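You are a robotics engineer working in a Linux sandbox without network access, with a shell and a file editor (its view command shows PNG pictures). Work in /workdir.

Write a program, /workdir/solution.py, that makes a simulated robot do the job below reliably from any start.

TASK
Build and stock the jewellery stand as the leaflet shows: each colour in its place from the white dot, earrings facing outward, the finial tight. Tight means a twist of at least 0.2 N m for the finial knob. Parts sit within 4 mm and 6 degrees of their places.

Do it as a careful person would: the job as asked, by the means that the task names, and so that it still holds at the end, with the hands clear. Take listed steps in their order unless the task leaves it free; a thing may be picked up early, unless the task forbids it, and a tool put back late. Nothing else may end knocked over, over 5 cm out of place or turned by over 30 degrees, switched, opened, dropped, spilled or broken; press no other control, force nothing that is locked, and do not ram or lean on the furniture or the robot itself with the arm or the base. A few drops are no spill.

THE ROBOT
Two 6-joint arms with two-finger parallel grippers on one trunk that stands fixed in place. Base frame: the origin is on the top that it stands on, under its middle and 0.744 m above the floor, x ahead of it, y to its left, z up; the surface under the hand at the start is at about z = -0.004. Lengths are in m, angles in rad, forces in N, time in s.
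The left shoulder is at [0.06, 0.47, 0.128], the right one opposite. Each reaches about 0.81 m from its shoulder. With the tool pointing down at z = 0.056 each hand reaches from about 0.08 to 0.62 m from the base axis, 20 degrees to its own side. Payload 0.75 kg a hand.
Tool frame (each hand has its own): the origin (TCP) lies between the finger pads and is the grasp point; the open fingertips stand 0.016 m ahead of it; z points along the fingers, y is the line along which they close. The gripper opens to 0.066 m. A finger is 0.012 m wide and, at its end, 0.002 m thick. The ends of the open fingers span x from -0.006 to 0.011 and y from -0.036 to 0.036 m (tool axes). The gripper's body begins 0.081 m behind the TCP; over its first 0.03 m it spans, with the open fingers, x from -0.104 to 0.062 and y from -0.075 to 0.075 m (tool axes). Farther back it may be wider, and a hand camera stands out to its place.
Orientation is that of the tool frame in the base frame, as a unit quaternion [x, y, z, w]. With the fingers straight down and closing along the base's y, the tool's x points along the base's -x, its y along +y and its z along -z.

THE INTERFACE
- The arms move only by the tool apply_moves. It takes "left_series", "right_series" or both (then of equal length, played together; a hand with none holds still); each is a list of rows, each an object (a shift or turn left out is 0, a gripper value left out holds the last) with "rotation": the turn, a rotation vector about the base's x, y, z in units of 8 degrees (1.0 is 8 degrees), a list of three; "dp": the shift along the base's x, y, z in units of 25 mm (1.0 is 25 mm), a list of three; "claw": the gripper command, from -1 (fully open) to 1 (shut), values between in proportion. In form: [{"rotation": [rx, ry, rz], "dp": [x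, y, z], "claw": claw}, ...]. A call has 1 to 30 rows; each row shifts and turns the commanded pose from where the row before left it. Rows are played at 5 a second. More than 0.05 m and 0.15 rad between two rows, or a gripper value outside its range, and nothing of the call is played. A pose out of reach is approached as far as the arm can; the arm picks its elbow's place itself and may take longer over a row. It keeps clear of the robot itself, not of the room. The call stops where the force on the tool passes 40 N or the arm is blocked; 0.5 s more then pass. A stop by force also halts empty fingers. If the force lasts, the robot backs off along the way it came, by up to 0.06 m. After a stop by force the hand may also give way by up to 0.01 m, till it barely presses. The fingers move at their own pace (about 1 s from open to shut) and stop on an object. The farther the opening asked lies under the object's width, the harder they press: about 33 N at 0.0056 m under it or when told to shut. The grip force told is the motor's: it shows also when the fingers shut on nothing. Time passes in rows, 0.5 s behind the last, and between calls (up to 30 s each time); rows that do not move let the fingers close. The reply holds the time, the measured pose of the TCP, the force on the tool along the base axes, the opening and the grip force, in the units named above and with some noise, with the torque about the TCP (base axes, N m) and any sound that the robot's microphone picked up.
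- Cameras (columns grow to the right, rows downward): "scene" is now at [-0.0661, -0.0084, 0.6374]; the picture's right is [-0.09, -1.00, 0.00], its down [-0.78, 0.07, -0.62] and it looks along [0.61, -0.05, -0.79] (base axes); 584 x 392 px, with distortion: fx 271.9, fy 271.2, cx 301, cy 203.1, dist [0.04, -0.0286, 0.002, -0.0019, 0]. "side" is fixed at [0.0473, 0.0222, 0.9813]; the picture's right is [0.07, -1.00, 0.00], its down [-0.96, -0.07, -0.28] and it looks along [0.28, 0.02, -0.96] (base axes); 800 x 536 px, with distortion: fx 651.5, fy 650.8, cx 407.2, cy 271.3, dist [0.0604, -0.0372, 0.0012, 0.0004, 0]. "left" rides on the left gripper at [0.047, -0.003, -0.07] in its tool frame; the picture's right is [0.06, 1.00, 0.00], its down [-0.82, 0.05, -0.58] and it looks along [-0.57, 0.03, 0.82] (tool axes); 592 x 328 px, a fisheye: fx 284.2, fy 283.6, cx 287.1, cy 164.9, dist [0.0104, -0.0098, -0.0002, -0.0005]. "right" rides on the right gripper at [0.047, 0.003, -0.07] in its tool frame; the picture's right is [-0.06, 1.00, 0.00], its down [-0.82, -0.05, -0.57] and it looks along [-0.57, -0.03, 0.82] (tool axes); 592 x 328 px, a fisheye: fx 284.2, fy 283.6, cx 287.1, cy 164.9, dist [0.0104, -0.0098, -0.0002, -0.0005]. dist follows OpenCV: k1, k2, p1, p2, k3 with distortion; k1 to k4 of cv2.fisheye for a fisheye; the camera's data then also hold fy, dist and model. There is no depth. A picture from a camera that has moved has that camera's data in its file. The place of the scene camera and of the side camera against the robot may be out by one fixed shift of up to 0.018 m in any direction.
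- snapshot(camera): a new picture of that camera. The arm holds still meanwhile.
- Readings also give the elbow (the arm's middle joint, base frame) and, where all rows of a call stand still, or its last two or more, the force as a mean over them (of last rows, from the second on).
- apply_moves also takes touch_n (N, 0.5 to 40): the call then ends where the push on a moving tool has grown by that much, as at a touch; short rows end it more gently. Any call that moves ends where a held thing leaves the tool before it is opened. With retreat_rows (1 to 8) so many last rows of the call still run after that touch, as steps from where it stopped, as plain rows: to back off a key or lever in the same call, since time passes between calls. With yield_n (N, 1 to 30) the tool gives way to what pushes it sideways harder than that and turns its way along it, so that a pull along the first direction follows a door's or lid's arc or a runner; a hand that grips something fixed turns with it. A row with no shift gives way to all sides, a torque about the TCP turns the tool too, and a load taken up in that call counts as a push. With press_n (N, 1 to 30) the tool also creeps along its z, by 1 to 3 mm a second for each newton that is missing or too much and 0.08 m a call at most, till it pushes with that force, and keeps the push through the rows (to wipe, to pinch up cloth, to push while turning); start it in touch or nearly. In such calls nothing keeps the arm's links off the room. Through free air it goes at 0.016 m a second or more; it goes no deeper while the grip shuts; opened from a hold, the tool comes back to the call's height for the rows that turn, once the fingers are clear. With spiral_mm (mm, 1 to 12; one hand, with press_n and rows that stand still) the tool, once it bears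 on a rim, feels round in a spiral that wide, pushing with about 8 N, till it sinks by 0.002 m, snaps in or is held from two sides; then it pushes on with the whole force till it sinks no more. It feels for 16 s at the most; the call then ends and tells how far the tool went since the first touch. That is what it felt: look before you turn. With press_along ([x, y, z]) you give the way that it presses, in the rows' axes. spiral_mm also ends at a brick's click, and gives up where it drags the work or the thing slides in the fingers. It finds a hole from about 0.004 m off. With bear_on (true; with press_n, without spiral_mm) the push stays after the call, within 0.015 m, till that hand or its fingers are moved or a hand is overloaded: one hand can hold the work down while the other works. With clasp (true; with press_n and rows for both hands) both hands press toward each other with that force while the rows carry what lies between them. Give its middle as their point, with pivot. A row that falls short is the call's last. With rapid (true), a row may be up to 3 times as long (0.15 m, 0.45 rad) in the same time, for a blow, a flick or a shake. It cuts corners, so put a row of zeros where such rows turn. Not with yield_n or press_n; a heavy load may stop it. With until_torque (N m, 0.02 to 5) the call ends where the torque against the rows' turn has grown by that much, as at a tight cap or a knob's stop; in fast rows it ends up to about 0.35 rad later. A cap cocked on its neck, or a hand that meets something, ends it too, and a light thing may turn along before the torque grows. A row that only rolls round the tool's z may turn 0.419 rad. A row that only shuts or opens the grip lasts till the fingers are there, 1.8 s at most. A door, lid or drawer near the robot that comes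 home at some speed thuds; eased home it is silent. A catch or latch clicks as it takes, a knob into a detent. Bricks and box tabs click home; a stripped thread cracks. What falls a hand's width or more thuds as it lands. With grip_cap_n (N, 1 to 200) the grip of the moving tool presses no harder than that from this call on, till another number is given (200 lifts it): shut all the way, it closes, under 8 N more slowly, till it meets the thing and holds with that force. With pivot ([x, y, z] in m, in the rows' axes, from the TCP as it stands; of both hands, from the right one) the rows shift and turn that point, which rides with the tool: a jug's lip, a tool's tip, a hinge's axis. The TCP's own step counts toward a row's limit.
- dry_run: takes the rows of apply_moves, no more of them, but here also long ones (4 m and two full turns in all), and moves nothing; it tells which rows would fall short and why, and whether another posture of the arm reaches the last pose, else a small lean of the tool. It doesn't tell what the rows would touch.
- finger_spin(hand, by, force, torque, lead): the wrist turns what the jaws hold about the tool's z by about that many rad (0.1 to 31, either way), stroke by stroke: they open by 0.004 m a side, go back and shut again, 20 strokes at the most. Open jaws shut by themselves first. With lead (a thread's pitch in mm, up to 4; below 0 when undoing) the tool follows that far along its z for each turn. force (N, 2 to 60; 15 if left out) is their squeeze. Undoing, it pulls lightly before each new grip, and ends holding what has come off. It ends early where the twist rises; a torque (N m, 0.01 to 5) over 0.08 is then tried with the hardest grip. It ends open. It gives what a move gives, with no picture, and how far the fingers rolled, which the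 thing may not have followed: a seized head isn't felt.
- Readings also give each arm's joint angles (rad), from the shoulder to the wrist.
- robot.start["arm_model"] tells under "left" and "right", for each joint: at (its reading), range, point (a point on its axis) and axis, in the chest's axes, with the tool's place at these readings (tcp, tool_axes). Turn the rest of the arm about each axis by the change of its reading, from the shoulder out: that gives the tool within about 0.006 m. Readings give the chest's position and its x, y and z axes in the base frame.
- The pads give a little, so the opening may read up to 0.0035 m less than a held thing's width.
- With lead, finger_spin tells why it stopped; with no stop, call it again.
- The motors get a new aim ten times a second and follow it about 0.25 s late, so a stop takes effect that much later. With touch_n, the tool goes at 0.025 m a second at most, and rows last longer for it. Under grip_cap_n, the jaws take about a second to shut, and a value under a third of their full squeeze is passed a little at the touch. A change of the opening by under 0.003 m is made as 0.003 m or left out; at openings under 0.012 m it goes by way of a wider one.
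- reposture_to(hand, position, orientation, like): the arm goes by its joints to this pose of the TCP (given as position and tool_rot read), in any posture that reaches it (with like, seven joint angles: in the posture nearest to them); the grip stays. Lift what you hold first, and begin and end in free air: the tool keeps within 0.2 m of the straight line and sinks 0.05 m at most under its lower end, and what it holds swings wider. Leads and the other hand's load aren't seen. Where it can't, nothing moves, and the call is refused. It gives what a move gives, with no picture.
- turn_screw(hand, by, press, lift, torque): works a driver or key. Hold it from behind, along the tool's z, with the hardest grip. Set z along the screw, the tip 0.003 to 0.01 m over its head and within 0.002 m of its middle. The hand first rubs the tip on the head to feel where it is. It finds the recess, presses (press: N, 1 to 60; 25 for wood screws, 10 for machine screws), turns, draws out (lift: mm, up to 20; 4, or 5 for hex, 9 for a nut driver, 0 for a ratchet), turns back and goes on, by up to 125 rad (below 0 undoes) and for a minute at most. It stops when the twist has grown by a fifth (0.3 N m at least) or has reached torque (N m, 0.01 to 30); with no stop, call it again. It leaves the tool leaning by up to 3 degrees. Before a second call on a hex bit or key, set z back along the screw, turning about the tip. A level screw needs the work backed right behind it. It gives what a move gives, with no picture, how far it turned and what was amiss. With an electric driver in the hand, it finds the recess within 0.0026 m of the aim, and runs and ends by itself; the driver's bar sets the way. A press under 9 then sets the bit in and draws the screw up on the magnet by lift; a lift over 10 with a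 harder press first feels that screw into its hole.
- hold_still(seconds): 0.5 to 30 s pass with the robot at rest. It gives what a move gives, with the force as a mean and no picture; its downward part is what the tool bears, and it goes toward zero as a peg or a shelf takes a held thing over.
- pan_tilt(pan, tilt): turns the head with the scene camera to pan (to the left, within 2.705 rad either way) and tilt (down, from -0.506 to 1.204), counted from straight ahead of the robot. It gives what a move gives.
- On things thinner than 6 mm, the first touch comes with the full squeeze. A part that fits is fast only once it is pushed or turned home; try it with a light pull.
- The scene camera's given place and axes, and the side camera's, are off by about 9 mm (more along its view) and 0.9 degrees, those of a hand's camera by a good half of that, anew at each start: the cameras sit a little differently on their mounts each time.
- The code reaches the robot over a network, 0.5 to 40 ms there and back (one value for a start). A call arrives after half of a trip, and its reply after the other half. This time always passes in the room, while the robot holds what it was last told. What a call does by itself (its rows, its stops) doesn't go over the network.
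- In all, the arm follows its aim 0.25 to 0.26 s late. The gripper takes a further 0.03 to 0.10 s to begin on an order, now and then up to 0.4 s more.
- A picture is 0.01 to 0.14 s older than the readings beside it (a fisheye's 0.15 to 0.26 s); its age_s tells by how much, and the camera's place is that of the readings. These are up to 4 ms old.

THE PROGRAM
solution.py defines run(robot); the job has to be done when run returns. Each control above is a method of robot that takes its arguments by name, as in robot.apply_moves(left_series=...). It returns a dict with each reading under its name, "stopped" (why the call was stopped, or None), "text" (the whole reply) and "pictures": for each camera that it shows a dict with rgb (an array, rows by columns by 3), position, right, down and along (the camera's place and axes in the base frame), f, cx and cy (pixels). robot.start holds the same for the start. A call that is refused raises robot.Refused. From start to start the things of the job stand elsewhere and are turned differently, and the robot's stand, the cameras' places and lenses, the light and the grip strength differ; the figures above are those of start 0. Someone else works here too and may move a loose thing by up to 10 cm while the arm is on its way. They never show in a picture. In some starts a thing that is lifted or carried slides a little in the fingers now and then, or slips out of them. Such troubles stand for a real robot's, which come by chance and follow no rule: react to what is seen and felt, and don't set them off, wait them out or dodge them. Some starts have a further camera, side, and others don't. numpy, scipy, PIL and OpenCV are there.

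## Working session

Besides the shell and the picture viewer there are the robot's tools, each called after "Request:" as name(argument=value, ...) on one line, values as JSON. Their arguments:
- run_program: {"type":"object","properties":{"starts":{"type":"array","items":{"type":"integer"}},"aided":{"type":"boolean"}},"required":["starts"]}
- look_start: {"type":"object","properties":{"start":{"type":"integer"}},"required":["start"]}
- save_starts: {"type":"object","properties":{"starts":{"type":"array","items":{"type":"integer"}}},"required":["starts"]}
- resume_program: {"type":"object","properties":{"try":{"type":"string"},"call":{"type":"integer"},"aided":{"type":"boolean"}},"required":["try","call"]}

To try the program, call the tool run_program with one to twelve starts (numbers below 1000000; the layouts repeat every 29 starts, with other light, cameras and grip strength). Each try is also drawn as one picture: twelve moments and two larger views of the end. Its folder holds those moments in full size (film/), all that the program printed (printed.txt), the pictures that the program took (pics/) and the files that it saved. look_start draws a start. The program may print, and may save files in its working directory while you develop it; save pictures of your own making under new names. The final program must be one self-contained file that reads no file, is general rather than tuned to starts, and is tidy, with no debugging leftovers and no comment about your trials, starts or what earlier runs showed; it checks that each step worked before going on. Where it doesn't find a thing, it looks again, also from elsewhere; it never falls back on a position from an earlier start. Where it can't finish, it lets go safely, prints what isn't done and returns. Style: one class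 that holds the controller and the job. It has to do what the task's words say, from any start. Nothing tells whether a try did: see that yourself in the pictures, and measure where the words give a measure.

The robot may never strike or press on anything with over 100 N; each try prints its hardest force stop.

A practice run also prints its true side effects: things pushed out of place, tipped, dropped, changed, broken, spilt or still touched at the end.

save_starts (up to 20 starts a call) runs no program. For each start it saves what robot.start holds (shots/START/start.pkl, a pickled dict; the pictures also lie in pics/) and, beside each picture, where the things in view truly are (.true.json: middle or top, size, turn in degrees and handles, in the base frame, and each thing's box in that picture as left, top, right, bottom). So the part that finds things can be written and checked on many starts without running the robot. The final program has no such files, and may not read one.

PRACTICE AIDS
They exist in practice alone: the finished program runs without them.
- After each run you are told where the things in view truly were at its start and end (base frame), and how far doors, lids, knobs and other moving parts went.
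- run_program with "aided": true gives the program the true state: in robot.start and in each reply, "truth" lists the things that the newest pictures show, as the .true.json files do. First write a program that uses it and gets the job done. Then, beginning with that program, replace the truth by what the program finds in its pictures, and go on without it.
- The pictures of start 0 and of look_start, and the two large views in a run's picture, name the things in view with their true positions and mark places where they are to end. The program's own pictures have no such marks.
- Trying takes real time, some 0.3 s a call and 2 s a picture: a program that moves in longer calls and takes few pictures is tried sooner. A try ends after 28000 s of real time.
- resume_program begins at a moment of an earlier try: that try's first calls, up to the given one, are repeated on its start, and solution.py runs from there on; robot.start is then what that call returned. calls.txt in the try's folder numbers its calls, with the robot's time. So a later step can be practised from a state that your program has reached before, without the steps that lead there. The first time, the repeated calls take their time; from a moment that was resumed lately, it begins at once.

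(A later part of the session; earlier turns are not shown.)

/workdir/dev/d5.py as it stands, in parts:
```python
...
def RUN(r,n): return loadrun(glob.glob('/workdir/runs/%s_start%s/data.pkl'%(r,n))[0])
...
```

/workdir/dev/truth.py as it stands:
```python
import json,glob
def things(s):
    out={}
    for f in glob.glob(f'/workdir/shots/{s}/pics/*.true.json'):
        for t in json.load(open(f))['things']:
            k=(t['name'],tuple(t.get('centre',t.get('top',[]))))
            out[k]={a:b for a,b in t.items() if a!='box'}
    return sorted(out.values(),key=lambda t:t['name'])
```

```bash
cd /workdir; sed -n 1480,1960p dev/core.py
```

```text
    def plan(self, thing, seat):
        """The arm, grasp and hold with which to take a part, and where to: its seat, or a halt on the way there.

        After setbacks it chooses more freely."""
        here, there = self.efforts(thing, self.pose(thing), thing.seat), self.efforts(thing, self.place(seat), seat)
        ways = [(grasp, holds) for grasp in GRASPS[thing.kind] for holds in self.holds(thing, grasp).swapaxes(0, 1)]
        there[..., [grasp.edgewise for grasp, _ in ways]] = 0
        here += max(self.setbacks - 1, 0) * self.rng.random(here.shape)
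        options = [(self.leg(here, there), seat)]
        for halt in self.halts(thing) if options[0][0].min() > 6 else ():
            between = self.efforts(thing, self.place(halt), halt)
            shaky = thing.kind in ("cone", "post") and not halt.depth and lean(halt.place) < 1
            options.append((self.leg(here, between) + self.leg(between, there).min() + 5 * shaky, halt))
        costs, target = min(options, key=lambda option: option[0].min())
        if costs.min() == np.inf:
            raise RuntimeError("neither hand can bring it there")
        side, twin, index = np.unravel_index(costs.argmin(), costs.shape)
        grasp, holds = ways[index]
        return self.arms[side], grasp, holds[twin], target

    def pair(self):
        """The next part and the thing for it. Like things are shared out by effort, and the hardest goes first."""
        parts = [part for part in self.to_do if part.name == self.to_do[0].name]
        self.search(parts)
        things = self.spares(parts[0])[:len(parts)]
        if not things:
            raise RuntimeError("it cannot be found")
        if len(parts) == 1:
            return parts[0], things[0]
        here = [self.efforts(thing, self.pose(thing), thing.seat) for thing in things]
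        there = [self.efforts(things[0], self.place(seat), seat) for seat in map(self.seat, parts)]
        costs = np.array([[min(self.leg(a, b).min(), 20 + min(b.min(), 9)) for b in there] for a in here])
        row, column = max(zip(*linear_sum_assignment(costs)), key=lambda cell: costs[cell])
        return parts[column], things[row]

    # Taking a part.

    def fingers(self, arm, gap):
        self.play(arm, [arm.command], gap)

    def grips(self, arm, grasp):
        return grasp.width / 3 < arm.opening < grasp.width * self.scale + 0.003 and arm.squeeze > 0.6

    def pinch(self, arm, width):
        """Sets the fingertips lightly down beside a flat card, and shuts them bit by bit until they just hold it."""
        for _ in range(3):
            if arm.force[2] < 5:
                self.slide(arm, self.pose(arm) @ frame(UP * 0.002), 0.003, free=False)
        for lift in (0, 0.3, 0.5):
            if arm.force[2] > 2.5:
                self.slide(arm, frame(UP * lift * MM) @ self.pose(arm), free=False)
        for spare in np.arange(0.8, -2, -0.2):
            if arm.squeeze < 1.7:
                self.fingers(arm, width + 0.005)
                self.fingers(arm, width + spare * MM)

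    def clamp(self, arm, thing, grasp, hold):
        """Shuts the fingers on a part. Where they meet the hooks on a card, they take it nearer to its top."""
        self.fingers(arm, 0)
        if thing.kind == "card" and arm.opening > grasp.width + 0.0005:
            self.fingers(arm, self.gap(grasp))
            self.settle(arm, self.pose(thing) @ frame(UP * 0.002) @ hold, 0.7 * MM)
            self.fingers(arm, 0)

    def settle(self, arm, goal, height=1.3 * MM):
        """Brings the tool, or the foot of what it holds, to a pose as exactly as the arm allows."""
        foot = (self.grip(arm) if arm.held else frame())[:, 3]
        for attempt in range(10):
            if not self.slide(arm, goal, 0.005) or arm.force[2] > 13:
                raise RuntimeError("the " + arm.name + " hand was stopped")
            miss = (self.pose(arm) - goal) @ foot / (1 + 0.1 * attempt)
            if norm(miss[:2]) < 0.7 * MM and abs(miss[2]) < height:
                return

    @contextmanager
    def above(self, arm, top, gap=None):
        """Brings the tool to a pose over the work, and afterwards straight up to that level again."""
        self.travel(arm, self.joints(arm, top), gap)
        try:
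            yield
        finally:
            self.slide(arm, frame(UP * (top - self.pose(arm))[2, 3]) @ self.pose(arm), 0.005, free=False)

    def approach(self, arm, thing, hold, heights):
        """Lowers the open fingers round a thing, looking at it on the way."""
        for height in heights:
            self.doubt(thing, [0.3, 0.3, 0.1, 0, 0, 0])
            if self.measure(self.snap(arm), thing, 0.27, NUDGE) is False:
                raise RuntimeError("it is not where it was seen")
            self.settle(arm, raised(self.pose(thing) @ hold, height), 1.3 * MM + height / 4)

    def pick(self, arm, thing, grasp, hold):
        rise = self.rise(thing, thing.seat)
        with self.above(arm, raised(self.pose(thing) @ hold, rise), self.gap(grasp)):
            self.approach(arm, thing, hold, (rise / 2, 0))
            self.measure(self.snap(arm), thing)
            if grasp.edgewise:
                self.pinch(arm, grasp.width * self.scale)
            else:
                self.clamp(arm, thing, grasp, hold)
            if not self.grips(arm, grasp):
                self.fingers(arm, max(arm.opening + CLEAR, self.gap(grasp)))
                raise RuntimeError("the fingers missed it")
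            pad, wanted = self.pose(arm) @ frame(PAD), hold @ frame(PAD)
            astray = twist(inverse(pad) @ self.pose(thing) @ wanted) * [1, 0, 1, 0, 1, grasp.round]
            self.attach(thing, arm, pad @ motion(astray) @ inverse(wanted), [0.5, 0.3, 0.5, 0.6, 1, 0.6], pad)
            arm.held, giver = thing, self.other(arm)
            thing.grasp, thing.over, thing.seat = grasp, thing.seat, None
            if giver.held is thing:
                giver.held = None
                self.fingers(giver, WIDEST)
                self.slide(giver, self.pose(giver) @ frame(-UP * 0.04))
                giver.waits = giver.q
        self.check_hold(arm)

    def pushes(self, thing):
        """Tracks on which the fingertips can push a thing, each with the room that it then gains."""
        table, others = self.pose(self.table)[:3, 3], [t for t in self.things if t is not thing]
        points = carry(self.pose(thing), thing.form.edges[:, :3] * self.scale)
        middle = points.mean(0)
        for axes in turn(2, np.arange(24) * 15 * DEG)[:, :3, :3]:
            along, aside, up = ((points - middle) @ axes).T
            moved = points + np.outer([0, 0.01, 0.025, 0.04], axes[:, 0])[:, None]
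            free = np.minimum(self.clearance((moved - table) / self.scale, others), 0.03)
            for level in {0, up[np.argmin(along + abs(aside))]} if free.min() > free[0].min() - 0.002 else ():
                level = max(level + 0.002, table[2] + 0.006 - middle[2])
                track = np.array([(-0.012, 0, 0.04), (-0.012, 0, 0), (0.01, 0, 0), (0.035, 0, 0)])
                yield middle + (track + [along.min(), 0, level]) @ axes.T, free[1:].mean() - 0.2 * level

    def nudge(self, thing):
        """Pushes a thing that the fingers cannot get round a little way aside."""
        turns, options = approaches((-30, -15, 0, 15, 30), range(0, 360, 30)).reshape(-1, 4, 4), []
        for track, gain in self.pushes(thing):
            tools = frame(track[:, None] + UP * abs(turns[:, 2, :1]) * 0.003) @ turns @ frame(-PAD)
            for arm in self.arms:
                q = self.joints(arm, tools)
                able = (slack(q).min(0) > 0.05) & (abs(q[-1] - q[0]).max(-1) < 0.9)
                rooms = self.room(arm, q[:, able], 0, [thing], floor=-0.007, enough=0.007).min(0)
                options += [(gain + room + 0.002 * self.rng.random(), arm, poses)
                            for room, poses in zip(rooms, tools[:, able].swapaxes(0, 1)) if room > 0]
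        if not options:
            raise RuntimeError("neither hand can get at it")
        _, arm, (top, start, _, end) = max(options, key=lambda option: option[0])
        with self.above(arm, top, 0):
            self.settle(arm, start)
            self.slide(arm, end, 0.003, free=False)
        self.attach(thing, self.table, end @ inverse(start) @ self.pose(thing), NUDGE)
        self.forget(thing)

    def check_hold(self, arm):
        """A part that slips from the fingers right over a seat is first looked for in that seat."""
        thing = arm.held
        if thing and not self.grips(arm, thing.grasp):
            arm.held = None
            if thing.over and norm((self.pose(thing) - self.place(thing.over))[:2, 3]) < 0.008:
                self.lodge(thing, thing.over)
            else:
                self.forget(thing)
            raise RuntimeError("it slipped from the fingers")

    def lodge(self, thing, seat):
        """Notes that a part sits in a seat."""
        self.attach(thing, seat.parent, self.place(seat), PLAY[thing.kind])
        self.doubt(thing, [1.5 * (not seat.depth)] * 2 + [0] * 4)
        thing.seat, thing.fallen = seat if seat.depth else None, thing.fallen and not seat.depth

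    def meeting(self, giver, seat):
        """Joint readings with which to hold out a card, and the hold by which the other hand can then take it on."""
        card, taker, grasp, costs = giver.held, self.other(giver), GRASPS["card"][0], []
        holds, giver.waits = self.holds(card, grasp)[0], PARKED * giver.signs
        onward = np.min([self.effort(taker, card, grasp, self.place(s) @ holds, self.rise(card, s)) + 3 * (s is not seat)
                         for s in [seat] + self.halts(card)], 0)
        q = self.joints(giver, frame(MEETING) @ approaches((40, 55, 70))[:, :, None] @ turn(2, np.arange(12) * 30 * DEG))
        q = q[slack(q) > 0.15]
        for posture in q:
            giver.waits, tools = posture, self.links(giver, posture)[-1] @ self.grip(giver) @ holds
            costs.append(self.effort(taker, card, grasp, tools, 0.03) + 0.1 / slack(posture))
        giver.waits = giver.q
        costs = np.array(costs) + onward + 6 * holds[:, 2, 0] ** 2 + 1.5 * (holds[:, 2, 0] > 0.05)
        if costs.min() == np.inf:
            raise RuntimeError("the hands cannot meet")
        return q[costs.min(1).argmin()], holds[costs.min(0).argmin()]

    def in_hand(self, view, arm, least, moved):
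        """Measures a held part, which may have slid in the fingers; a long one may have slid far lengthwise."""
        lengthwise = abs(self.grip(arm)[:3, 2]) * 40 * arm.held.form.height
        return self.measure(view, arm.held, least, moved + np.r_[lengthwise, 0, 0, 0])

    def examine(self, giver):
        """Shows a part to the other hand's camera, to see how it sits in the fingers and where any earrings hang."""
        thing, twins = giver.held, flips(giver.held.form)
        giver.waits, votes = (OFFERING if thing.kind == "card" else SHOWING) * giver.signs, np.zeros(len(twins))
        self.travel(giver, giver.waits)
        self.check_hold(giver)
        for side in np.outer((0, -2, 2), self.pose(thing)[:3, 1]):
            if side.any():
                view = self.look_at(self.middle(thing), 0.14 + thing.form.height / 2, 1, side, 1.3, [self.other(giver)])
            else:
                view = self.snap(giver)
            if self.in_hand(view, giver, 0.5, (4, 0.2, 4, 3, 14, 1)):
                votes += [earrings(view, M) for M in self.as_seen(view, thing) @ twins]
            self.doubt(thing, [2, 2, 2, 1.5, 1.5, 1.5])
        if thing.kind == "card" and thing.fallen:
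            if not votes.any():
                raise RuntimeError("its face cannot be made out")
            thing.offset = thing.offset @ twins[votes.argmax()]

    def hand_over(self, giver, seat):
        """Examines a held part. Unless a card is held by its faces at the top, the other hand takes it so.

        Gives the arm that then holds it."""
        thing = giver.held
        try:
            self.examine(giver)
            astray = norm(carry(self.grip(giver), CARD_HEAD).mean(0) - PAD) > 0.025
            if thing.kind == "card" and (thing.grasp.edgewise or astray):
                giver.waits, hold = self.meeting(giver, seat)
                self.travel(giver, giver.waits)
                self.pick(self.other(giver), thing, GRASPS["card"][0], hold)
            thing.fallen = False
        finally:
            self.park()
            giver.waits, self.active = PARKED * giver.signs, giver
        return thing.parent

    # Fitting a part.

    def height(self, thing, seat):
        return (self.pose(thing) - self.place(seat))[2, 3]

    def sink(self, arm, seat, level, leads):
        """Lowers the held part to a level over its seat. The command leads it by a few mm, so it never presses hard.

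        Where the hand stalls and feels no force, it is the joints' friction that holds it."""
        thing, start, stalls, sticks = arm.held, self.pose(arm), 0, 0
        mark = self.height(thing, seat)
        while stalls < len(leads) and sticks < 8:
            before = self.height(thing, seat)
            if before < level:
                return True
            lead = min(leads[stalls] * MM, before + 0.001) + sticks * 0.5 * MM
            self.slide(arm, frame(UP * ((self.pose(arm) - start)[2, 3] - lead)) @ start, 0.003, free=False)
            bending = thing.kind == "card" and arm.force[2] > 5.5
            on_rim = before > seat.depth - 0.005 and arm.force[2] > 7.5
            if self.height(thing, seat) < mark - 0.0008 and not bending and not on_rim:
                mark, stalls, sticks = self.height(thing, seat), 0, sticks // 2
            elif arm.force[2] > 3.3:
                stalls += 1 + bending
            else:
                sticks += 1
        return False

    def has_caught(self, arm):
        """Tries with a light pull whether the finial's thread has caught: if so, the sign comes along."""
        start = self.pose(arm)
        self.settle(arm, frame(UP * 0.006) @ start)
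        lift = self.glimpse(self.snap(arm), self.the("sign"), (2, 2, 4, 1, 1, 2)).twist[2]
        self.slide(arm, start, 0.003, free=False)
        return lift > 0.0025

    def beside(self, arm, tool):
        """A pose next to this one, if there is room, from which the held part does not hide its seat."""
        width = abs(carry(self.grip(arm), arm.held.form.edges[:, :3])[:, 1]).max() + 0.01
        poses = tool @ frame(np.outer([0, -width, width], [0, 1, 0]))
        q = self.joints(arm, poses)
        room = np.minimum(self.room(arm, q, arm.opening, floor=0), 0.2 * slack(q))
        return poses[np.argmax([0.007, *room[1:]])]

    def feel(self, arm, seat, tool):
        """Brings the held part over its seat, finds the opening with light pecks, and lowers it all the way."""
        thing, depth = arm.held, seat.depth * self.scale
        light, brisk, firm = ((3, 3),) * 3 if thing.kind == "card" else ((4, 4.5), (9, 6), (4, 6, 8))
        home = 0.0022 if thing.kind == "finial" else 0.003 if seat.depth < 0.016 else 0.006
        for k, peck in enumerate(PECKS[:5 + 5 * self.setbacks]):
            if k % 5 == 0:
                if k:
                    self.slide(arm, tool(self.rise(thing, seat)))
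                    self.slide(arm, self.beside(arm, tool(self.rise(thing, seat))))
                self.check_hold(arm)
                view = self.snap(arm)
                self.doubt(thing, [0.2, 0.1, 0.2, 0.2, 0.7, 0.2])
                if self.in_hand(view, arm, 0.58 if thing.kind in BLIND_TILT else 0.45, SLIDE) is False and not self.setbacks:
                    raise RuntimeError("it has shifted in the fingers")
                if self.sight(view, seat.parent) is False:
                    raise RuntimeError("its place has moved")
                self.slide(arm, tool(self.rise(thing, seat)))
                self.slide(arm, tool(depth + 0.01))
                self.sight(self.snap(arm), seat.parent)
            elif thing.kind not in BLIND_TILT:
                view = self.snap(arm)
                self.in_hand(view, arm, 0.5, SLIDE)
                self.sight(view, seat.parent)
            self.settle(arm, frame(peck) @ tool(depth + 0.004), 0.003)
            if self.sink(arm, seat, max(depth - 0.004, 0.0012), light):
                self.sink(arm, seat, 0.012, brisk)
                self.sink(arm, seat, 0.0012, firm)
            if self.height(thing, seat) < home or thing.kind == "finial" and self.has_caught(arm):
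                return
            self.slide(arm, frame(UP * (depth + 0.006 - self.height(thing, seat))) @ self.pose(arm), 0.005, free=False)
        raise RuntimeError("it does not go in")

    def insert(self, arm, seats):
        """Sets the held part into the first of these seats that the hand can reach, and lets go of it."""
        def tool(height):
            return frame(UP * height) @ self.place(seat) @ twin @ inverse(self.grip(arm))

        thing = arm.held
        twins = turn(2, np.arange(thing.form.folds) * 2 * np.pi / thing.form.folds)
        for seat in seats:
            costs = self.effort(arm, thing, thing.grasp, self.place(seat) @ twins @ inverse(self.grip(arm)),
                                self.rise(thing, seat))
            if costs.min() < np.inf:
                break
        else:
            raise RuntimeError("the hand cannot bring it there")
        twin, thing.over = twins[costs.argmin()], seat
        with self.above(arm, self.beside(arm, tool(self.rise(thing, seat)))):
            self.feel(arm, seat, tool)
            self.check_hold(arm)
            self.let_go(arm, thing)
            arm.held = None
            self.lodge(thing, seat)
        view = self.snap(arm)
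        self.sight(view, seat.parent)
        if not self.measure(view, thing) and not self.is_there(thing):
            self.forget(thing)
            raise RuntimeError("it did not stay in its place")

    def let_go(self, arm, thing):
        self.slide(arm, self.pose(arm), free=False)
        self.fingers(arm, self.gap(thing.grasp))

    # Tightening the finial.

    def stroke(self, arm, finial, span, twists):
        """Turns the gripped finial step by step, noting the twists, and tells whether it has become tight.

        Once the twist rises the hand bears down a little, so that the stand does not turn along on the table."""
        start, centre, angle, sunk, lead = self.pose(arm), self.middle(finial), 0, 0, 0.004
        while angle < span - 0.01 and sunk < 0.003:
            rising = np.mean(twists[-2:]) > TIGHT / 2
            angle = min(span, angle + (7.5 if rising else 15) * DEG)
            goal = frame(-UP * (sunk + (lead if rising else 0.002))) @ swung(start, centre, angle)
            if not self.slide(arm, goal, 0.015, free=False):
                raise RuntimeError("the hand was stopped")
            twists.append(self.reading[arm.name + "_moment"][2])
            sunk = (start - self.pose(arm))[2, 3]
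            if rising:
                lead = np.clip(lead + (7 - arm.force[2]) * 0.2 * MM, 0.002, 0.008)
                self.measure(self.snap(arm), self.the("sign"), 0.5, (1.5, 1.5, 0, 0, 0, 8))
            if sum(np.array(twists) > TIGHT + min(np.median(twists), 0.07)) > 3:
                return True
        return False

    def tighten(self):
        """Screws the finial down stroke by stroke, with a deep grip that does not slip so soon."""
        finial, options = self.the("finial"), []
        holds, rise = frame(-UP * 0.006) @ self.holds(finial, finial.grasp), self.rise(finial, None) + 0.006
        for arm, costs in zip(self.arms, self.efforts(finial, self.pose(finial), None)):
            for steps in (3, 6, 10):
                worst = np.max([np.roll(costs, k, 0) for k in range(steps + 1)], 0) + 3 / steps
                options.append((worst.min(), arm, holds.reshape(-1, 4, 4)[worst.argmin()], steps * 15 * DEG))
        cost, arm, hold, span = min(options, key=lambda option: option[0])
        if cost == np.inf:
            raise RuntimeError("neither hand can turn it")
        twists = [0]
        with self.above(arm, raised(self.pose(finial) @ hold, rise), self.gap(finial.grasp)):
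            for _ in range(int(12 * 2 * np.pi / span)):
                self.doubt(finial, [0, 0, 0.5, 0, 0, 0])
                self.approach(arm, finial, hold, [0])
                self.fingers(arm, 0)
                try:
                    if self.grips(arm, finial.grasp) and self.stroke(arm, finial, span, twists):
                        break
                finally:
                    self.let_go(arm, finial)
                way_back = swung(self.pose(finial) @ hold, self.middle(finial), np.linspace(span, 0, 20))
                self.follow(arm, self.joints(arm, way_back))
            else:
                raise RuntimeError("it does not become tight")
        self.confirm(self.the("base"))
        if not self.is_there(finial):
            raise RuntimeError("it is no longer on the post")

    # The job.

    @property
    def to_do(self):
        return [part for part in PARTS if not any(thing.fitted is part for thing in self.things)]

    def bring(self, arm, seat, stuck=False):
        """Brings the held part to a seat or, if the hand cannot get there, to a halt."""
        if stuck or arm.held.kind == "card" and arm.held.fallen:
            arm = self.hand_over(arm, seat)
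        self.insert(arm, [seat] + self.halts(arm.held))

    def fit_next(self):
        """Takes the next part to its seat, by way of a halt if need be."""
        for arm in self.arms:
            if arm.held:
                self.confirm(self.the("base"))
                self.bring(arm, self.task.seat, stuck=True)
        task = self.task
        if not task or not any(thing is task.thing for thing in self.spares(task.part)):
            part, thing = self.pair()
            task = self.task = Record(part=part, thing=thing, seat=self.seat(part))
        part, thing, seat = task.part, task.thing, task.seat
        if thing.fallen and (norm((self.pose(thing) - self.place(seat)).T[2:]) < [0.2, 0.008]).all():
            self.lodge(thing, seat)
        for _ in range(6):
            if not self.is_there(thing):
                self.forget(thing)
            elif not thing.seat and self.efforts(thing, self.pose(thing), None).min() == np.inf:
                self.nudge(thing)
            if not any(spare is thing for spare in self.spares(part)):
                raise RuntimeError("it cannot be found")
            if thing.seat is not seat:
                arm, grasp, hold, target = self.plan(thing, seat)
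                self.pick(arm, thing, grasp, hold)
                self.bring(arm, target)
            if thing.seat is seat:
                thing.fitted, self.task = part, None
                return
        raise RuntimeError("it cannot be brought there")

    def persist(self, step, tries):
        """Runs a step until it has worked."""
        self.setbacks = 0
        while self.setbacks < tries - 1:
            with suppress(RuntimeError):
                return step()
            self.setbacks += 1
        return step()

    def inspect(self):
        """Looks whether the cards, cones and rings still sit in their places."""
        for thing in self.things[::-1]:
            if thing.fitted and thing.kind in ("card", "cone", "ring"):
                with suppress(RuntimeError):
                    if not self.is_there(thing):
                        self.forget(thing)

    def fit_all(self):
        for _ in range(2 * len(PARTS)):
            if not self.to_do:
                return
            self.persist(self.fit_next, 10)
            if self.setbacks:
                self.inspect()
        raise RuntimeError("the parts do not stay in their places")

    def work(self):
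        try:
            self.persist(self.prepare, 3)
            self.fit_all()
            self.persist(self.tighten, 3)
            self.tight = True
            self.inspect()
            self.fit_all()
        except (RuntimeError, ValueError, self.robot.Refused) as trouble:
            names = [part.name for part in self.to_do] + ["the last look" if self.tight else "tightening the finial"]
            print("Stopped at: %s (%s). Not done: %s." % (names[0], trouble, ", ".join(names)))
        for arm in self.arms:
            with suppress(RuntimeError):
                if arm.held:
                    rests = frame(), grounded(arm.held.form, self.pose(arm.held))
                    self.insert(arm, [spot for rest in rests for spot in self.spots(arm.held, rest)])
        with suppress(RuntimeError):
            self.park()


def run(robot):
    StandBuilder(robot).work()
```

```bash
cd /workdir/dev; grep -n "TROUBLE\|STATE\|TEXT\|FORGET\|FALLEN\|RUMMAGE" ../runs/041_start129/log.txt | cut -c1-150 | head -50
```

```text
1:0 t0 STATE green card
10:150 t432 STATE green card
41:178 t470 STATE blue card
80:212 t523 STATE purple card
124:248 t578 STATE yellow card
169:281 t626 STATE orange card
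219:316 t673 STATE red card
277:356 t732 STATE post
284:382 t808 FORGET post None [ 0.42 -0.16  0.01]
285:382 t808 TROUBLE post it cannot be found
286:382 t808 STATE post
287:382 t808 RUMMAGE post [ 0.42 -0.16  0.01]
290:396 t878 FALLEN post [ 0.45 -0.35  0.01] tilt 92
300:424 t988 FORGET post None [ 0.39 -0.24  0.01]
301:424 t988 TROUBLE post it cannot be found
302:424 t988 STATE post
303:424 t988 RUMMAGE post [ 0.39 -0.24  0.01]
306:438 t1055 FALLEN post [ 0.46 -0.36  0.01] tilt 86
316:472 t1184 FORGET post None [ 0.37 -0.22  0.01]
317:472 t1184 TROUBLE post it cannot be found
318:472 t1184 STATE post
319:472 t1184 RUMMAGE post [ 0.37 -0.22  0.01]
322:484 t1243 FALLEN post [ 0.45 -0.12  0.01] tilt 87
332:512 t1342 FORGET post None [ 0.37 -0.22  0.01]
333:512 t1342 TROUBLE post it cannot be found
334:512 t1342 STATE post
335:512 t1342 RUMMAGE post [ 0.37 -0.22  0.01]
338:526 t1410 FALLEN post [ 0.45 -0.36  0.01] tilt 86
348:558 t1514 FORGET post None [ 0.43 -0.14  0.01]
349:558 t1514 TROUBLE post it cannot be found
350:558 t1514 STATE post
351:558 t1514 RUMMAGE post [ 0.43 -0.14  0.01]
354:572 t1582 FALLEN post [ 0.45 -0.35  0.  ] tilt 88
364:601 t1690 FORGET post None [ 0.44 -0.37  0.01]
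365:601 t1690 TROUBLE post it cannot be found
366:601 t1690 STATE post
367:601 t1690 RUMMAGE post [ 0.44 -0.37  0.01]
370:614 t1754 FALLEN post [ 0.57 -0.33  0.02] tilt 90
380:644 t1849 FORGET post None [ 0.44 -0.37  0.01]
381:644 t1849 TROUBLE post it cannot be found
382:644 t1849 STATE post
383:644 t1849 RUMMAGE post [ 0.44 -0.37  0.01]
386:656 t1907 FALLEN post [ 0.57 -0.33  0.01] tilt 94
396:687 t2018 FORGET post None [ 0.43 -0.14  0.01]
397:687 t2018 TROUBLE post it cannot be found
398:687 t2018 STATE post
399:687 t2018 RUMMAGE post [ 0.43 -0.14  0.01]
402:701 t2085 FALLEN post [ 0.44 -0.35  0.01] tilt 86
412:734 t2187 FORGET post None [ 0.37 -0.22  0.01]
413:734 t2187 TROUBLE post it cannot be found
```

View /workdir/runs/041_start129/film.png

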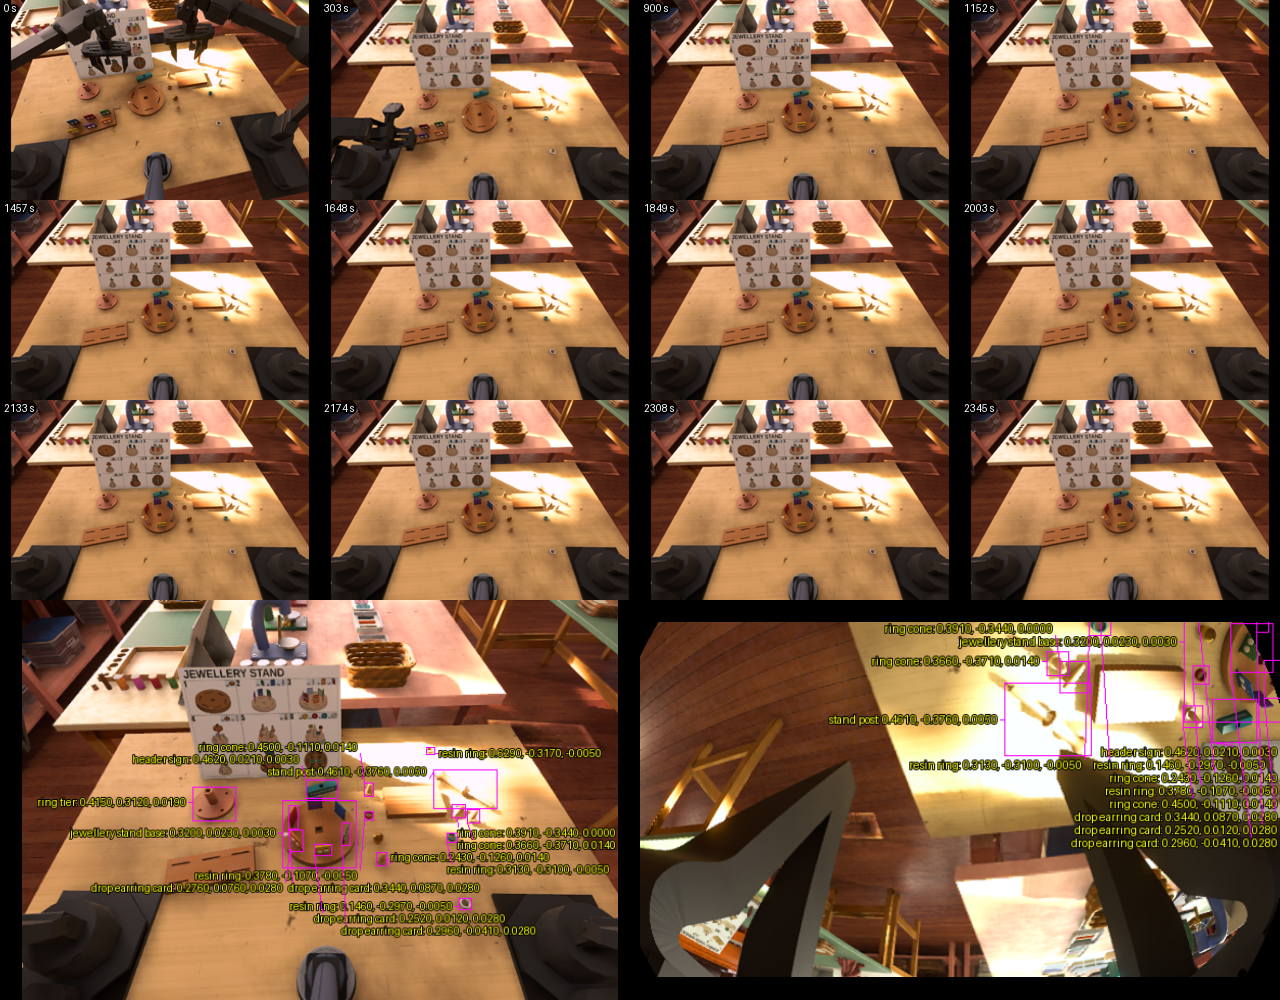

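```bash
cd /workdir/dev; sed -n 1,12p ../runs/041_start129/log.txt | cut -c1-170; sed -n 277,302p ../runs/041_start129/log.txt | cut -c1-170; cat sh.py; cat d5.py; cat rec.py; ls ../runs/041_start129 | head -40; ls ../runs/041_start129/pics | head -60 | tr '\n' ' '
```

```text
0 t0 STATE green card
114 t333   see tier 0.83/0.84 len619 sur2.3  [-7.1  0.5  1.1 -0.  -0.   0.5] #50
116 t337   see sign 0.74/0.74 len306 sur0.8  [ 0.1 -1.  -0.8 -0.   0.1  0.1] #51
119 t345   see post 0.28/0.23 len544 sur1.2 BAD [0. 0. 0. 0. 0. 0.] #52
121 t356   see post 0.20/0.24 len425 sur1.5 BAD [0. 0. 0. 0. 0. 0.] #53
126 t368   see post 0.25/0.26 len370 sur2.6 BAD [0. 0. 0. 0. 0. 0.] #55
131 t383   see post 0.27/0.23 len184 sur1.5 BAD [0. 0. 0. 0. 0. 0.] #57
136 t395   see post 0.24/0.27 len528 sur1.5 BAD [0. 0. 0. 0. 0. 0.] #59
141 t414   see post 0.32/0.39 len155 sur2.7 BAD [0. 0. 0. 0. 0. 0.] #61
150 t432 STATE green card
152 t434   see card 0.90 len193 sur0.5  [-0.3  0.2 -0.1 -0.1  0.  -0.2] #66
152 t434 PICK card green left tilt -10 w3 h56
356 t732 STATE post
360 t742   see post 0.23/0.30 len495 sur2.6 BAD [0. 0. 0. 0. 0. 0.] #108
365 t761   see post 0.30/0.32 len237 sur2.2 BAD [0. 0. 0. 0. 0. 0.] #110
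370 t771   see post 0.27/0.22 len266 sur3.0 BAD [0. 0. 0. 0. 0. 0.] #112
372 t779   see post 0.33/0.32 len462 sur1.1 BAD [0. 0. 0. 0. 0. 0.] #113
377 t789   see post 0.32/0.29 len535 sur1.3 BAD [0. 0. 0. 0. 0. 0.] #115
379 t802   see post 0.20/0.21 len415 sur1.7 BAD [0. 0. 0. 0. 0. 0.] #116
382 t808 FORGET post None [ 0.42 -0.16  0.01]
382 t808 TROUBLE post it cannot be found
382 t808 STATE post
382 t808 RUMMAGE post [ 0.42 -0.16  0.01]
389 t830   tumble [ 0.44 -0.35  0.02] tilt 89 #120
396 t878   tumble [ 0.45 -0.35  0.01] tilt 92 #123
396 t878 FALLEN post [ 0.45 -0.35  0.01] tilt 92
396 t878   see post 0.30 len118 sur0.8 BAD [0. 0. 0. 0. 0. 0.] #123
396 t878   see post 0.31 len134 sur1.4 BAD [0. 0. 0. 0. 0. 0.] #123
396 t878   see post 0.11 len153 sur1.7 BAD [0. 0. 0. 0. 0. 0.] #123
401 t906   see post 0.26/0.39 len544 sur1.7 BAD [0. 0. 0. 0. 0. 0.] #125
404 t923   see post 0.28/0.29 len517 sur4.7 BAD [0. 0. 0. 0. 0. 0.] #126
409 t934   see post 0.30/0.32 len138 sur3.1 BAD [0. 0. 0. 0. 0. 0.] #128
411 t945   see post 0.16/0.19 len223 sur3.4 BAD [0. 0. 0. 0. 0. 0.] #129
418 t962   see post 0.26/0.29 len572 sur1.3 BAD [0. 0. 0. 0. 0. 0.] #132
421 t980   see post 0.21/0.27 len517 sur1.2 BAD [0. 0. 0. 0. 0. 0.] #133
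424 t988 FORGET post None [ 0.39 -0.24  0.01]
424 t988 TROUBLE post it cannot be found
424 t988 STATE post
"""sh.py run start shots... : pictures with fits (suffix f = full frame)"""
from d5 import *
d=RUN(*sys.argv[1:3]); ims=[]
for a in sys.argv[3:]:
    p=d['shots'][int(a.strip('fl'))]; v=make_view(p); v.rgb=p['rgb']; F=[(f[1],f[2]) for f in p.get('fits',[])]
    if a[-1]=='l': F=F[-1:]
    ims.append(draw(v,F or [(np.eye(4),np.zeros((0,8)))],480 if a[-1]=='f' else 360,a[-1]!='f',25))
mont(ims,'/tmp/v/b.png',min(len(ims),3 if any(a[-1]=='f' for a in sys.argv[3:]) else 4))
from util import *
from truth import things
import glob,time,sys
class Lazy(dict):
    def __missing__(s,k):
        if k!='rgb': raise KeyError(k)
        return cv2.imread(s['file'])[...,::-1].copy()
def RUN(r,n): return loadrun(glob.glob('/workdir/runs/%s_start%s/data.pkl'%(r,n))[0])
def loadrun(f):
    d=pickle.load(open(f,'rb'))
    F=sorted(glob.glob(f.replace('data.pkl','pics/*.png')),key=lambda x:int(x.split('/')[-1].split('_')[0]))[-len(d['shots']):]
    d['shots']=[Lazy(p,file=x) for p,x in zip(d['shots'],F)]
    return d
class B(StandBuilder):
    def note(s,v,f): print('%s %d %d;'%(f.kind[:2],f.share*100,f.so*100),end=' '); return super().note(v,f)
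if __name__=='__main__':
  ims=[]
  for f in sorted(glob.glob('/workdir/runs/01[12]*/data.pkl')):
    n=int(f.split('start')[1].split('/')[0]); d=loadrun(f); b=B(Replay(d)); t0=time.time()
    v=replay_view(b,d['shots'][0]); S=b.discover(v,LARGE); print(n,'%.1f'%(time.time()-t0))
    ims.append(draw(v,[(b.as_seen(v,t),visible(t.form,b.as_seen(v,t))) for t in S],400,False))
  mont(ims,'/tmp/v/b.png',4)
from util import *
import time,traceback
class Rec:
    """records readings and pictures"""
    def __init__(s,r): s.r=r; s.start=r.start; s.Refused=r.Refused; s.last=s.slim(r.start); s.shots=[]; s.log=[]; s.calls=[]; s.tag=''; s.truth=r.start.get('truth')
    def slim(s,d): return {k:v for k,v in d.items() if k not in('pictures','truth')}
    def where(s): return '/'.join(f.name for f in traceback.extract_stack() if f.filename.endswith('core.py'))
    def snapshot(s,camera):
        r=s.r.snapshot(camera=camera); p=dict(r['pictures'][camera],cam=camera,tag=s.where(),read=s.last,truth=r.get('truth'),call=len(s.calls)); s.truth=r.get('truth')
        p.pop('rgb'); s.shots.append(p); s.calls.append(('snapshot',camera,len(s.shots)-1,p['tag'])); return r
    def __getattr__(s,n):
        def f(**k):
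            r=getattr(s.r,n)(**k); s.last=s.slim(r); s.calls.append((n,k,s.last,s.where())); return r
        return f
    def save(s,**k): pickle.dump(dict(start=s.slim(s.start),shots=s.shots,log=s.log,calls=s.calls,**k),open('data.pkl','wb'))
calls.txt
core_used.py
data.pkl
film
film.png
log.txt
pics
printed.txt
solution.py
state_0.pkl
state_150.pkl
state_178.pkl
state_212.pkl
state_248.pkl
state_281.pkl
state_316.pkl
state_356.pkl
state_382.pkl
state_424.pkl
state_472.pkl
state_512.pkl
state_558.pkl
state_601.pkl
state_644.pkl
state_687.pkl
state_734.pkl
000_left.json 000_left.png 000_right.json 000_right.png 000_scene.json 000_scene.png 000_side.json 000_side.png 005_scene.json 005_scene.png 006_left.json 006_left.png 009_left.json 009_left.png 012_left.json 012_left.png 015_left.json 015_left.png 018_left.json 018_left.png 020_left.json 020_left.png 023_left.json 023_left.png 026_left.json 026_left.png 029_left.json 029_left.png 030_right.json 030_right.png 035_right.json 035_right.png 037_right.json 037_right.png 040_right.json 040_right.png 043_right.json 043_right.png 045_right.json 045_right.png 048_right.json 048_right.png 051_right.json 051_right.png 054_right.json 054_right.png 059_scene.json 059_scene.png 062_right.json 062_right.png 064_right.json 064_right.png 067_right.json 067_right.png 069_right.json 069_right.png 073_left.json 073_left.png 076_left.json 076_left.png 
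```

```bash
cd /workdir/dev; cat util.py; python3 - <<'E'
from d5 import *
d=RUN('041',129)
print([(i,p['call']) for i,p in enumerate(d['shots']) if p['cam']=='scene'][:16])
S=[p for p in d['shots'] if p['cam']=='scene']
ims=[cv2.resize(p['rgb'][110:290,330:530],None,fx=2,fy=2,interpolation=cv2.INTER_CUBIC) for p in S[:9]]
im=np.vstack([np.hstack(ims[k:k+3]) for k in (0,3,6)])
cv2.imwrite('/tmp/v/b.png',im[...,::-1])
for i,p in enumerate(d['shots'][:125]):
    t=[x for x in (p['truth'] or []) if 'post' in str(x)]
    if t and i%3==0: print(i,p['call'],str(t[0])[:90])
E
```

```text
import pickle,core
from core import *
from lib0 import mont,plot,load
np.set_printoptions(precision=2,suppress=True,linewidth=200)
def tpose(t):
    return frame([t['centre'][0],t['centre'][1],t['foot_top_z'][0]])@turn(2,t['yaw']*DEG)
def kind(t): return t['name'].split()[-1]
def rel(b,v,t):
    M=inverse(b.eye(v))@b.pose(t); M[:3,3]/=b.scale; return M
def draw(v,items,size=400,crop=True,pad=14):
    U=[];N=[]
    for M,E in items:
        p,n,_=trace(v,M,E[E[:,7]>0]); ok=sample(v.free,p)==255; U.append(p[ok]); N.append(n[ok])
    A=np.vstack(U); H,W=v.free.shape; a=np.array([0,0]); c=np.array([W,H])
    if crop and len(A): a=np.maximum(A.min(0)-pad,0).astype(int); c=np.minimum(A.max(0)+pad,c).astype(int)
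    s=size/max(c-a); im=v.rgb if hasattr(v,'rgb') else v.colour.astype(np.uint8)
    im=im.copy(); im[cv2.morphologyEx(v.free,cv2.MORPH_GRADIENT,np.ones((2,2)))>0]=(255,0,255)
    im=cv2.resize(im[a[1]:c[1],a[0]:c[0]],None,fx=s,fy=s,interpolation=cv2.INTER_CUBIC)
    for P,Nn,col in zip(U,N,[(0,255,255),(0,255,0),(80,80,255),(255,255,255)]*9):
        for u,k in zip((P-a+.5)*s-.5,Nn):
            t=np.array([k[1],-k[0]])*min(1.5,.5*s); cv2.line(im,tuple(((u-t)*16).astype(int)),tuple(((u+t)*16).astype(int)),col,1,cv2.LINE_AA,4)
    return np.ascontiguousarray(im[::-1,::-1] if v.fisheye else im)
class Replay:
    def __init__(s,d): s.start=d['start']
    def snapshot(s,camera): return dict(pictures={camera:s.p})
def replay_view(b,p):
    b.robot.p=p; b.reading=p['read']; arm=[a for a in b.arms if a.name==p['cam']]
    for a in b.arms: b.read(a)
    v=b.snap(*arm); v.rgb=p['rgb']; return v
LINK_MASS = np.array([0, 0.79, 0.32, 0.41, 0.115, 0.6])
LINK_CENTRE = np.array([[0, 0, 0], [0, 0, 208], [0, 0, 105], [0, 0, -48], [0, 0, 45], [-22, 0, -100]]) * MM
GIVE = np.array([0, 0.04, 0.15, 0.5, 0.35, 0]) * DEG
def weight_torque(shoulder, q):
    F = np.array(links(shoulder, q))
    centres = carry(F, LINK_CENTRE[:, None])[:, 0]
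    return np.array([F[j, :3, AXES[j]] @ np.cross(LINK_MASS[j:] @ (centres[j:] - F[j, :3, 3]), -9.81 * UP)
                     for j in range(6)])
AXES=[2,1,1,2,1,2]
[(0, 3), (19, 42), (54, 123), (56, 128), (58, 133), (60, 138), (62, 143), (109, 362), (111, 367), (114, 374), (117, 381), (124, 398), (127, 406), (130, 413), (131, 415), (134, 423)]
0 3 {'name': 'stand post', 'centre': [0.54, -0.298, 0.084], 'size': [0.03, 0.03, 0.187], 'yaw'
3 8 {'name': 'stand post', 'centre': [0.54, -0.298, 0.084], 'size': [0.03, 0.03, 0.187], 'yaw'
6 14 {'name': 'stand post', 'centre': [0.54, -0.298, 0.084], 'size': [0.03, 0.03, 0.187], 'yaw'
9 20 {'name': 'stand post', 'centre': [0.54, -0.298, 0.084], 'size': [0.03, 0.03, 0.187], 'yaw'
12 26 {'name': 'stand post', 'centre': [0.54, -0.298, 0.084], 'size': [0.03, 0.03, 0.187], 'yaw'
15 32 {'name': 'stand post', 'centre': [0.461, -0.376, 0.005], 'size': [0.03, 0.03, 0.187], 'yaw
18 38 {'name': 'stand post', 'centre': [0.461, -0.376, 0.005], 'size': [0.03, 0.03, 0.187], 'yaw
21 46 {'name': 'stand post', 'centre': [0.461, -0.376, 0.005], 'size': [0.03, 0.03, 0.187], 'yaw
24 53 {'name': 'stand post', 'centre': [0.461, -0.376, 0.005], 'size': [0.03, 0.03, 0.187], 'yaw
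27 60 {'name': 'stand post', 'centre': [0.461, -0.376, 0.005], 'size': [0.03, 0.03, 0.187], 'yaw
30 67 {'name': 'stand post', 'centre': [0.461, -0.376, 0.005], 'size': [0.03, 0.03, 0.187], 'yaw
33 76 {'name': 'stand post', 'centre': [0.461, -0.376, 0.005], 'size': [0.03, 0.03, 0.187], 'yaw
36 82 {'name': 'stand post', 'centre': [0.461, -0.376, 0.005], 'size': [0.03, 0.03, 0.187], 'yaw
39 88 {'name': 'stand post', 'centre': [0.461, -0.376, 0.005], 'size': [0.03, 0.03, 0.187], 'yaw
42 94 {'name': 'stand post', 'centre': [0.461, -0.376, 0.005], 'size': [0.03, 0.03, 0.187], 'yaw
45 101 {'name': 'stand post', 'centre': [0.461, -0.376, 0.005], 'size': [0.03, 0.03, 0.187], 'yaw
48 108 {'name': 'stand post', 'centre': [0.461, -0.376, 0.005], 'size': [0.03, 0.03, 0.187], 'yaw
51 115 {'name': 'stand post', 'centre': [0.461, -0.376, 0.005], 'size': [0.03, 0.03, 0.187], 'yaw
54 123 {'name': 'stand post', 'centre': [0.461, -0.376, 0.005], 'size': [0.03, 0.03, 0.187], 'yaw
57 130 {'name': 'stand post', 'centre': [0.461, -0.376, 0.005], 'size': [0.03, 0.03, 0.187], 'yaw
60 138 {'name': 'stand post', 'centre': [0.461, -0.376, 0.005], 'size': [0.03, 0.03, 0.187], 'yaw
63 145 {'name': 'stand post', 'centre': [0.461, -0.376, 0.005], 'size': [0.03, 0.03, 0.187], 'yaw
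66 151 {'name': 'stand post', 'centre': [0.461, -0.376, 0.005], 'size': [0.03, 0.03, 0.187], 'yaw
69 157 {'name': 'stand post', 'centre': [0.461, -0.376, 0.005], 'size': [0.03, 0.03, 0.187], 'yaw
72 177 {'name': 'stand post', 'centre': [0.461, -0.376, 0.005], 'size': [0.03, 0.03, 0.187], 'yaw
75 184 {'name': 'stand post', 'centre': [0.461, -0.376, 0.005], 'size': [0.03, 0.03, 0.187], 'yaw
78 195 {'name': 'stand post', 'centre': [0.461, -0.376, 0.005], 'size': [0.03, 0.03, 0.187], 'yaw
81 215 {'name': 'stand post', 'centre': [0.461, -0.376, 0.005], 'size': [0.03, 0.03, 0.187], 'yaw
84 227 {'name': 'stand post', 'centre': [0.461, -0.376, 0.005], 'size': [0.03, 0.03, 0.187], 'yaw
87 249 {'name': 'stand post', 'centre': [0.461, -0.376, 0.005], 'size': [0.03, 0.03, 0.187], 'yaw
90 259 {'name': 'stand post', 'centre': [0.461, -0.376, 0.005], 'size': [0.03, 0.03, 0.187], 'yaw
93 280 {'name': 'stand post', 'centre': [0.461, -0.376, 0.005], 'size': [0.03, 0.03, 0.187], 'yaw
96 289 {'name': 'stand post', 'centre': [0.461, -0.376, 0.005], 'size': [0.03, 0.03, 0.187], 'yaw
99 299 {'name': 'stand post', 'centre': [0.461, -0.376, 0.005], 'size': [0.03, 0.03, 0.187], 'yaw
102 319 {'name': 'stand post', 'centre': [0.461, -0.376, 0.005], 'size': [0.03, 0.03, 0.187], 'yaw
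105 330 {'name': 'stand post', 'centre': [0.461, -0.376, 0.005], 'size': [0.03, 0.03, 0.187], 'yaw
108 359 {'name': 'stand post', 'centre': [0.461, -0.376, 0.005], 'size': [0.03, 0.03, 0.187], 'yaw
111 367 {'name': 'stand post', 'centre': [0.461, -0.376, 0.005], 'size': [0.03, 0.03, 0.187], 'yaw
114 374 {'name': 'stand post', 'centre': [0.461, -0.376, 0.005], 'size': [0.03, 0.03, 0.187], 'yaw
117 381 {'name': 'stand post', 'centre': [0.461, -0.376, 0.005], 'size': [0.03, 0.03, 0.187], 'yaw
120 388 {'name': 'stand post', 'centre': [0.461, -0.376, 0.005], 'size': [0.03, 0.03, 0.187], 'yaw
123 395 {'name': 'stand post', 'centre': [0.461, -0.376, 0.005], 'size': [0.03, 0.03, 0.187], 'yaw
```

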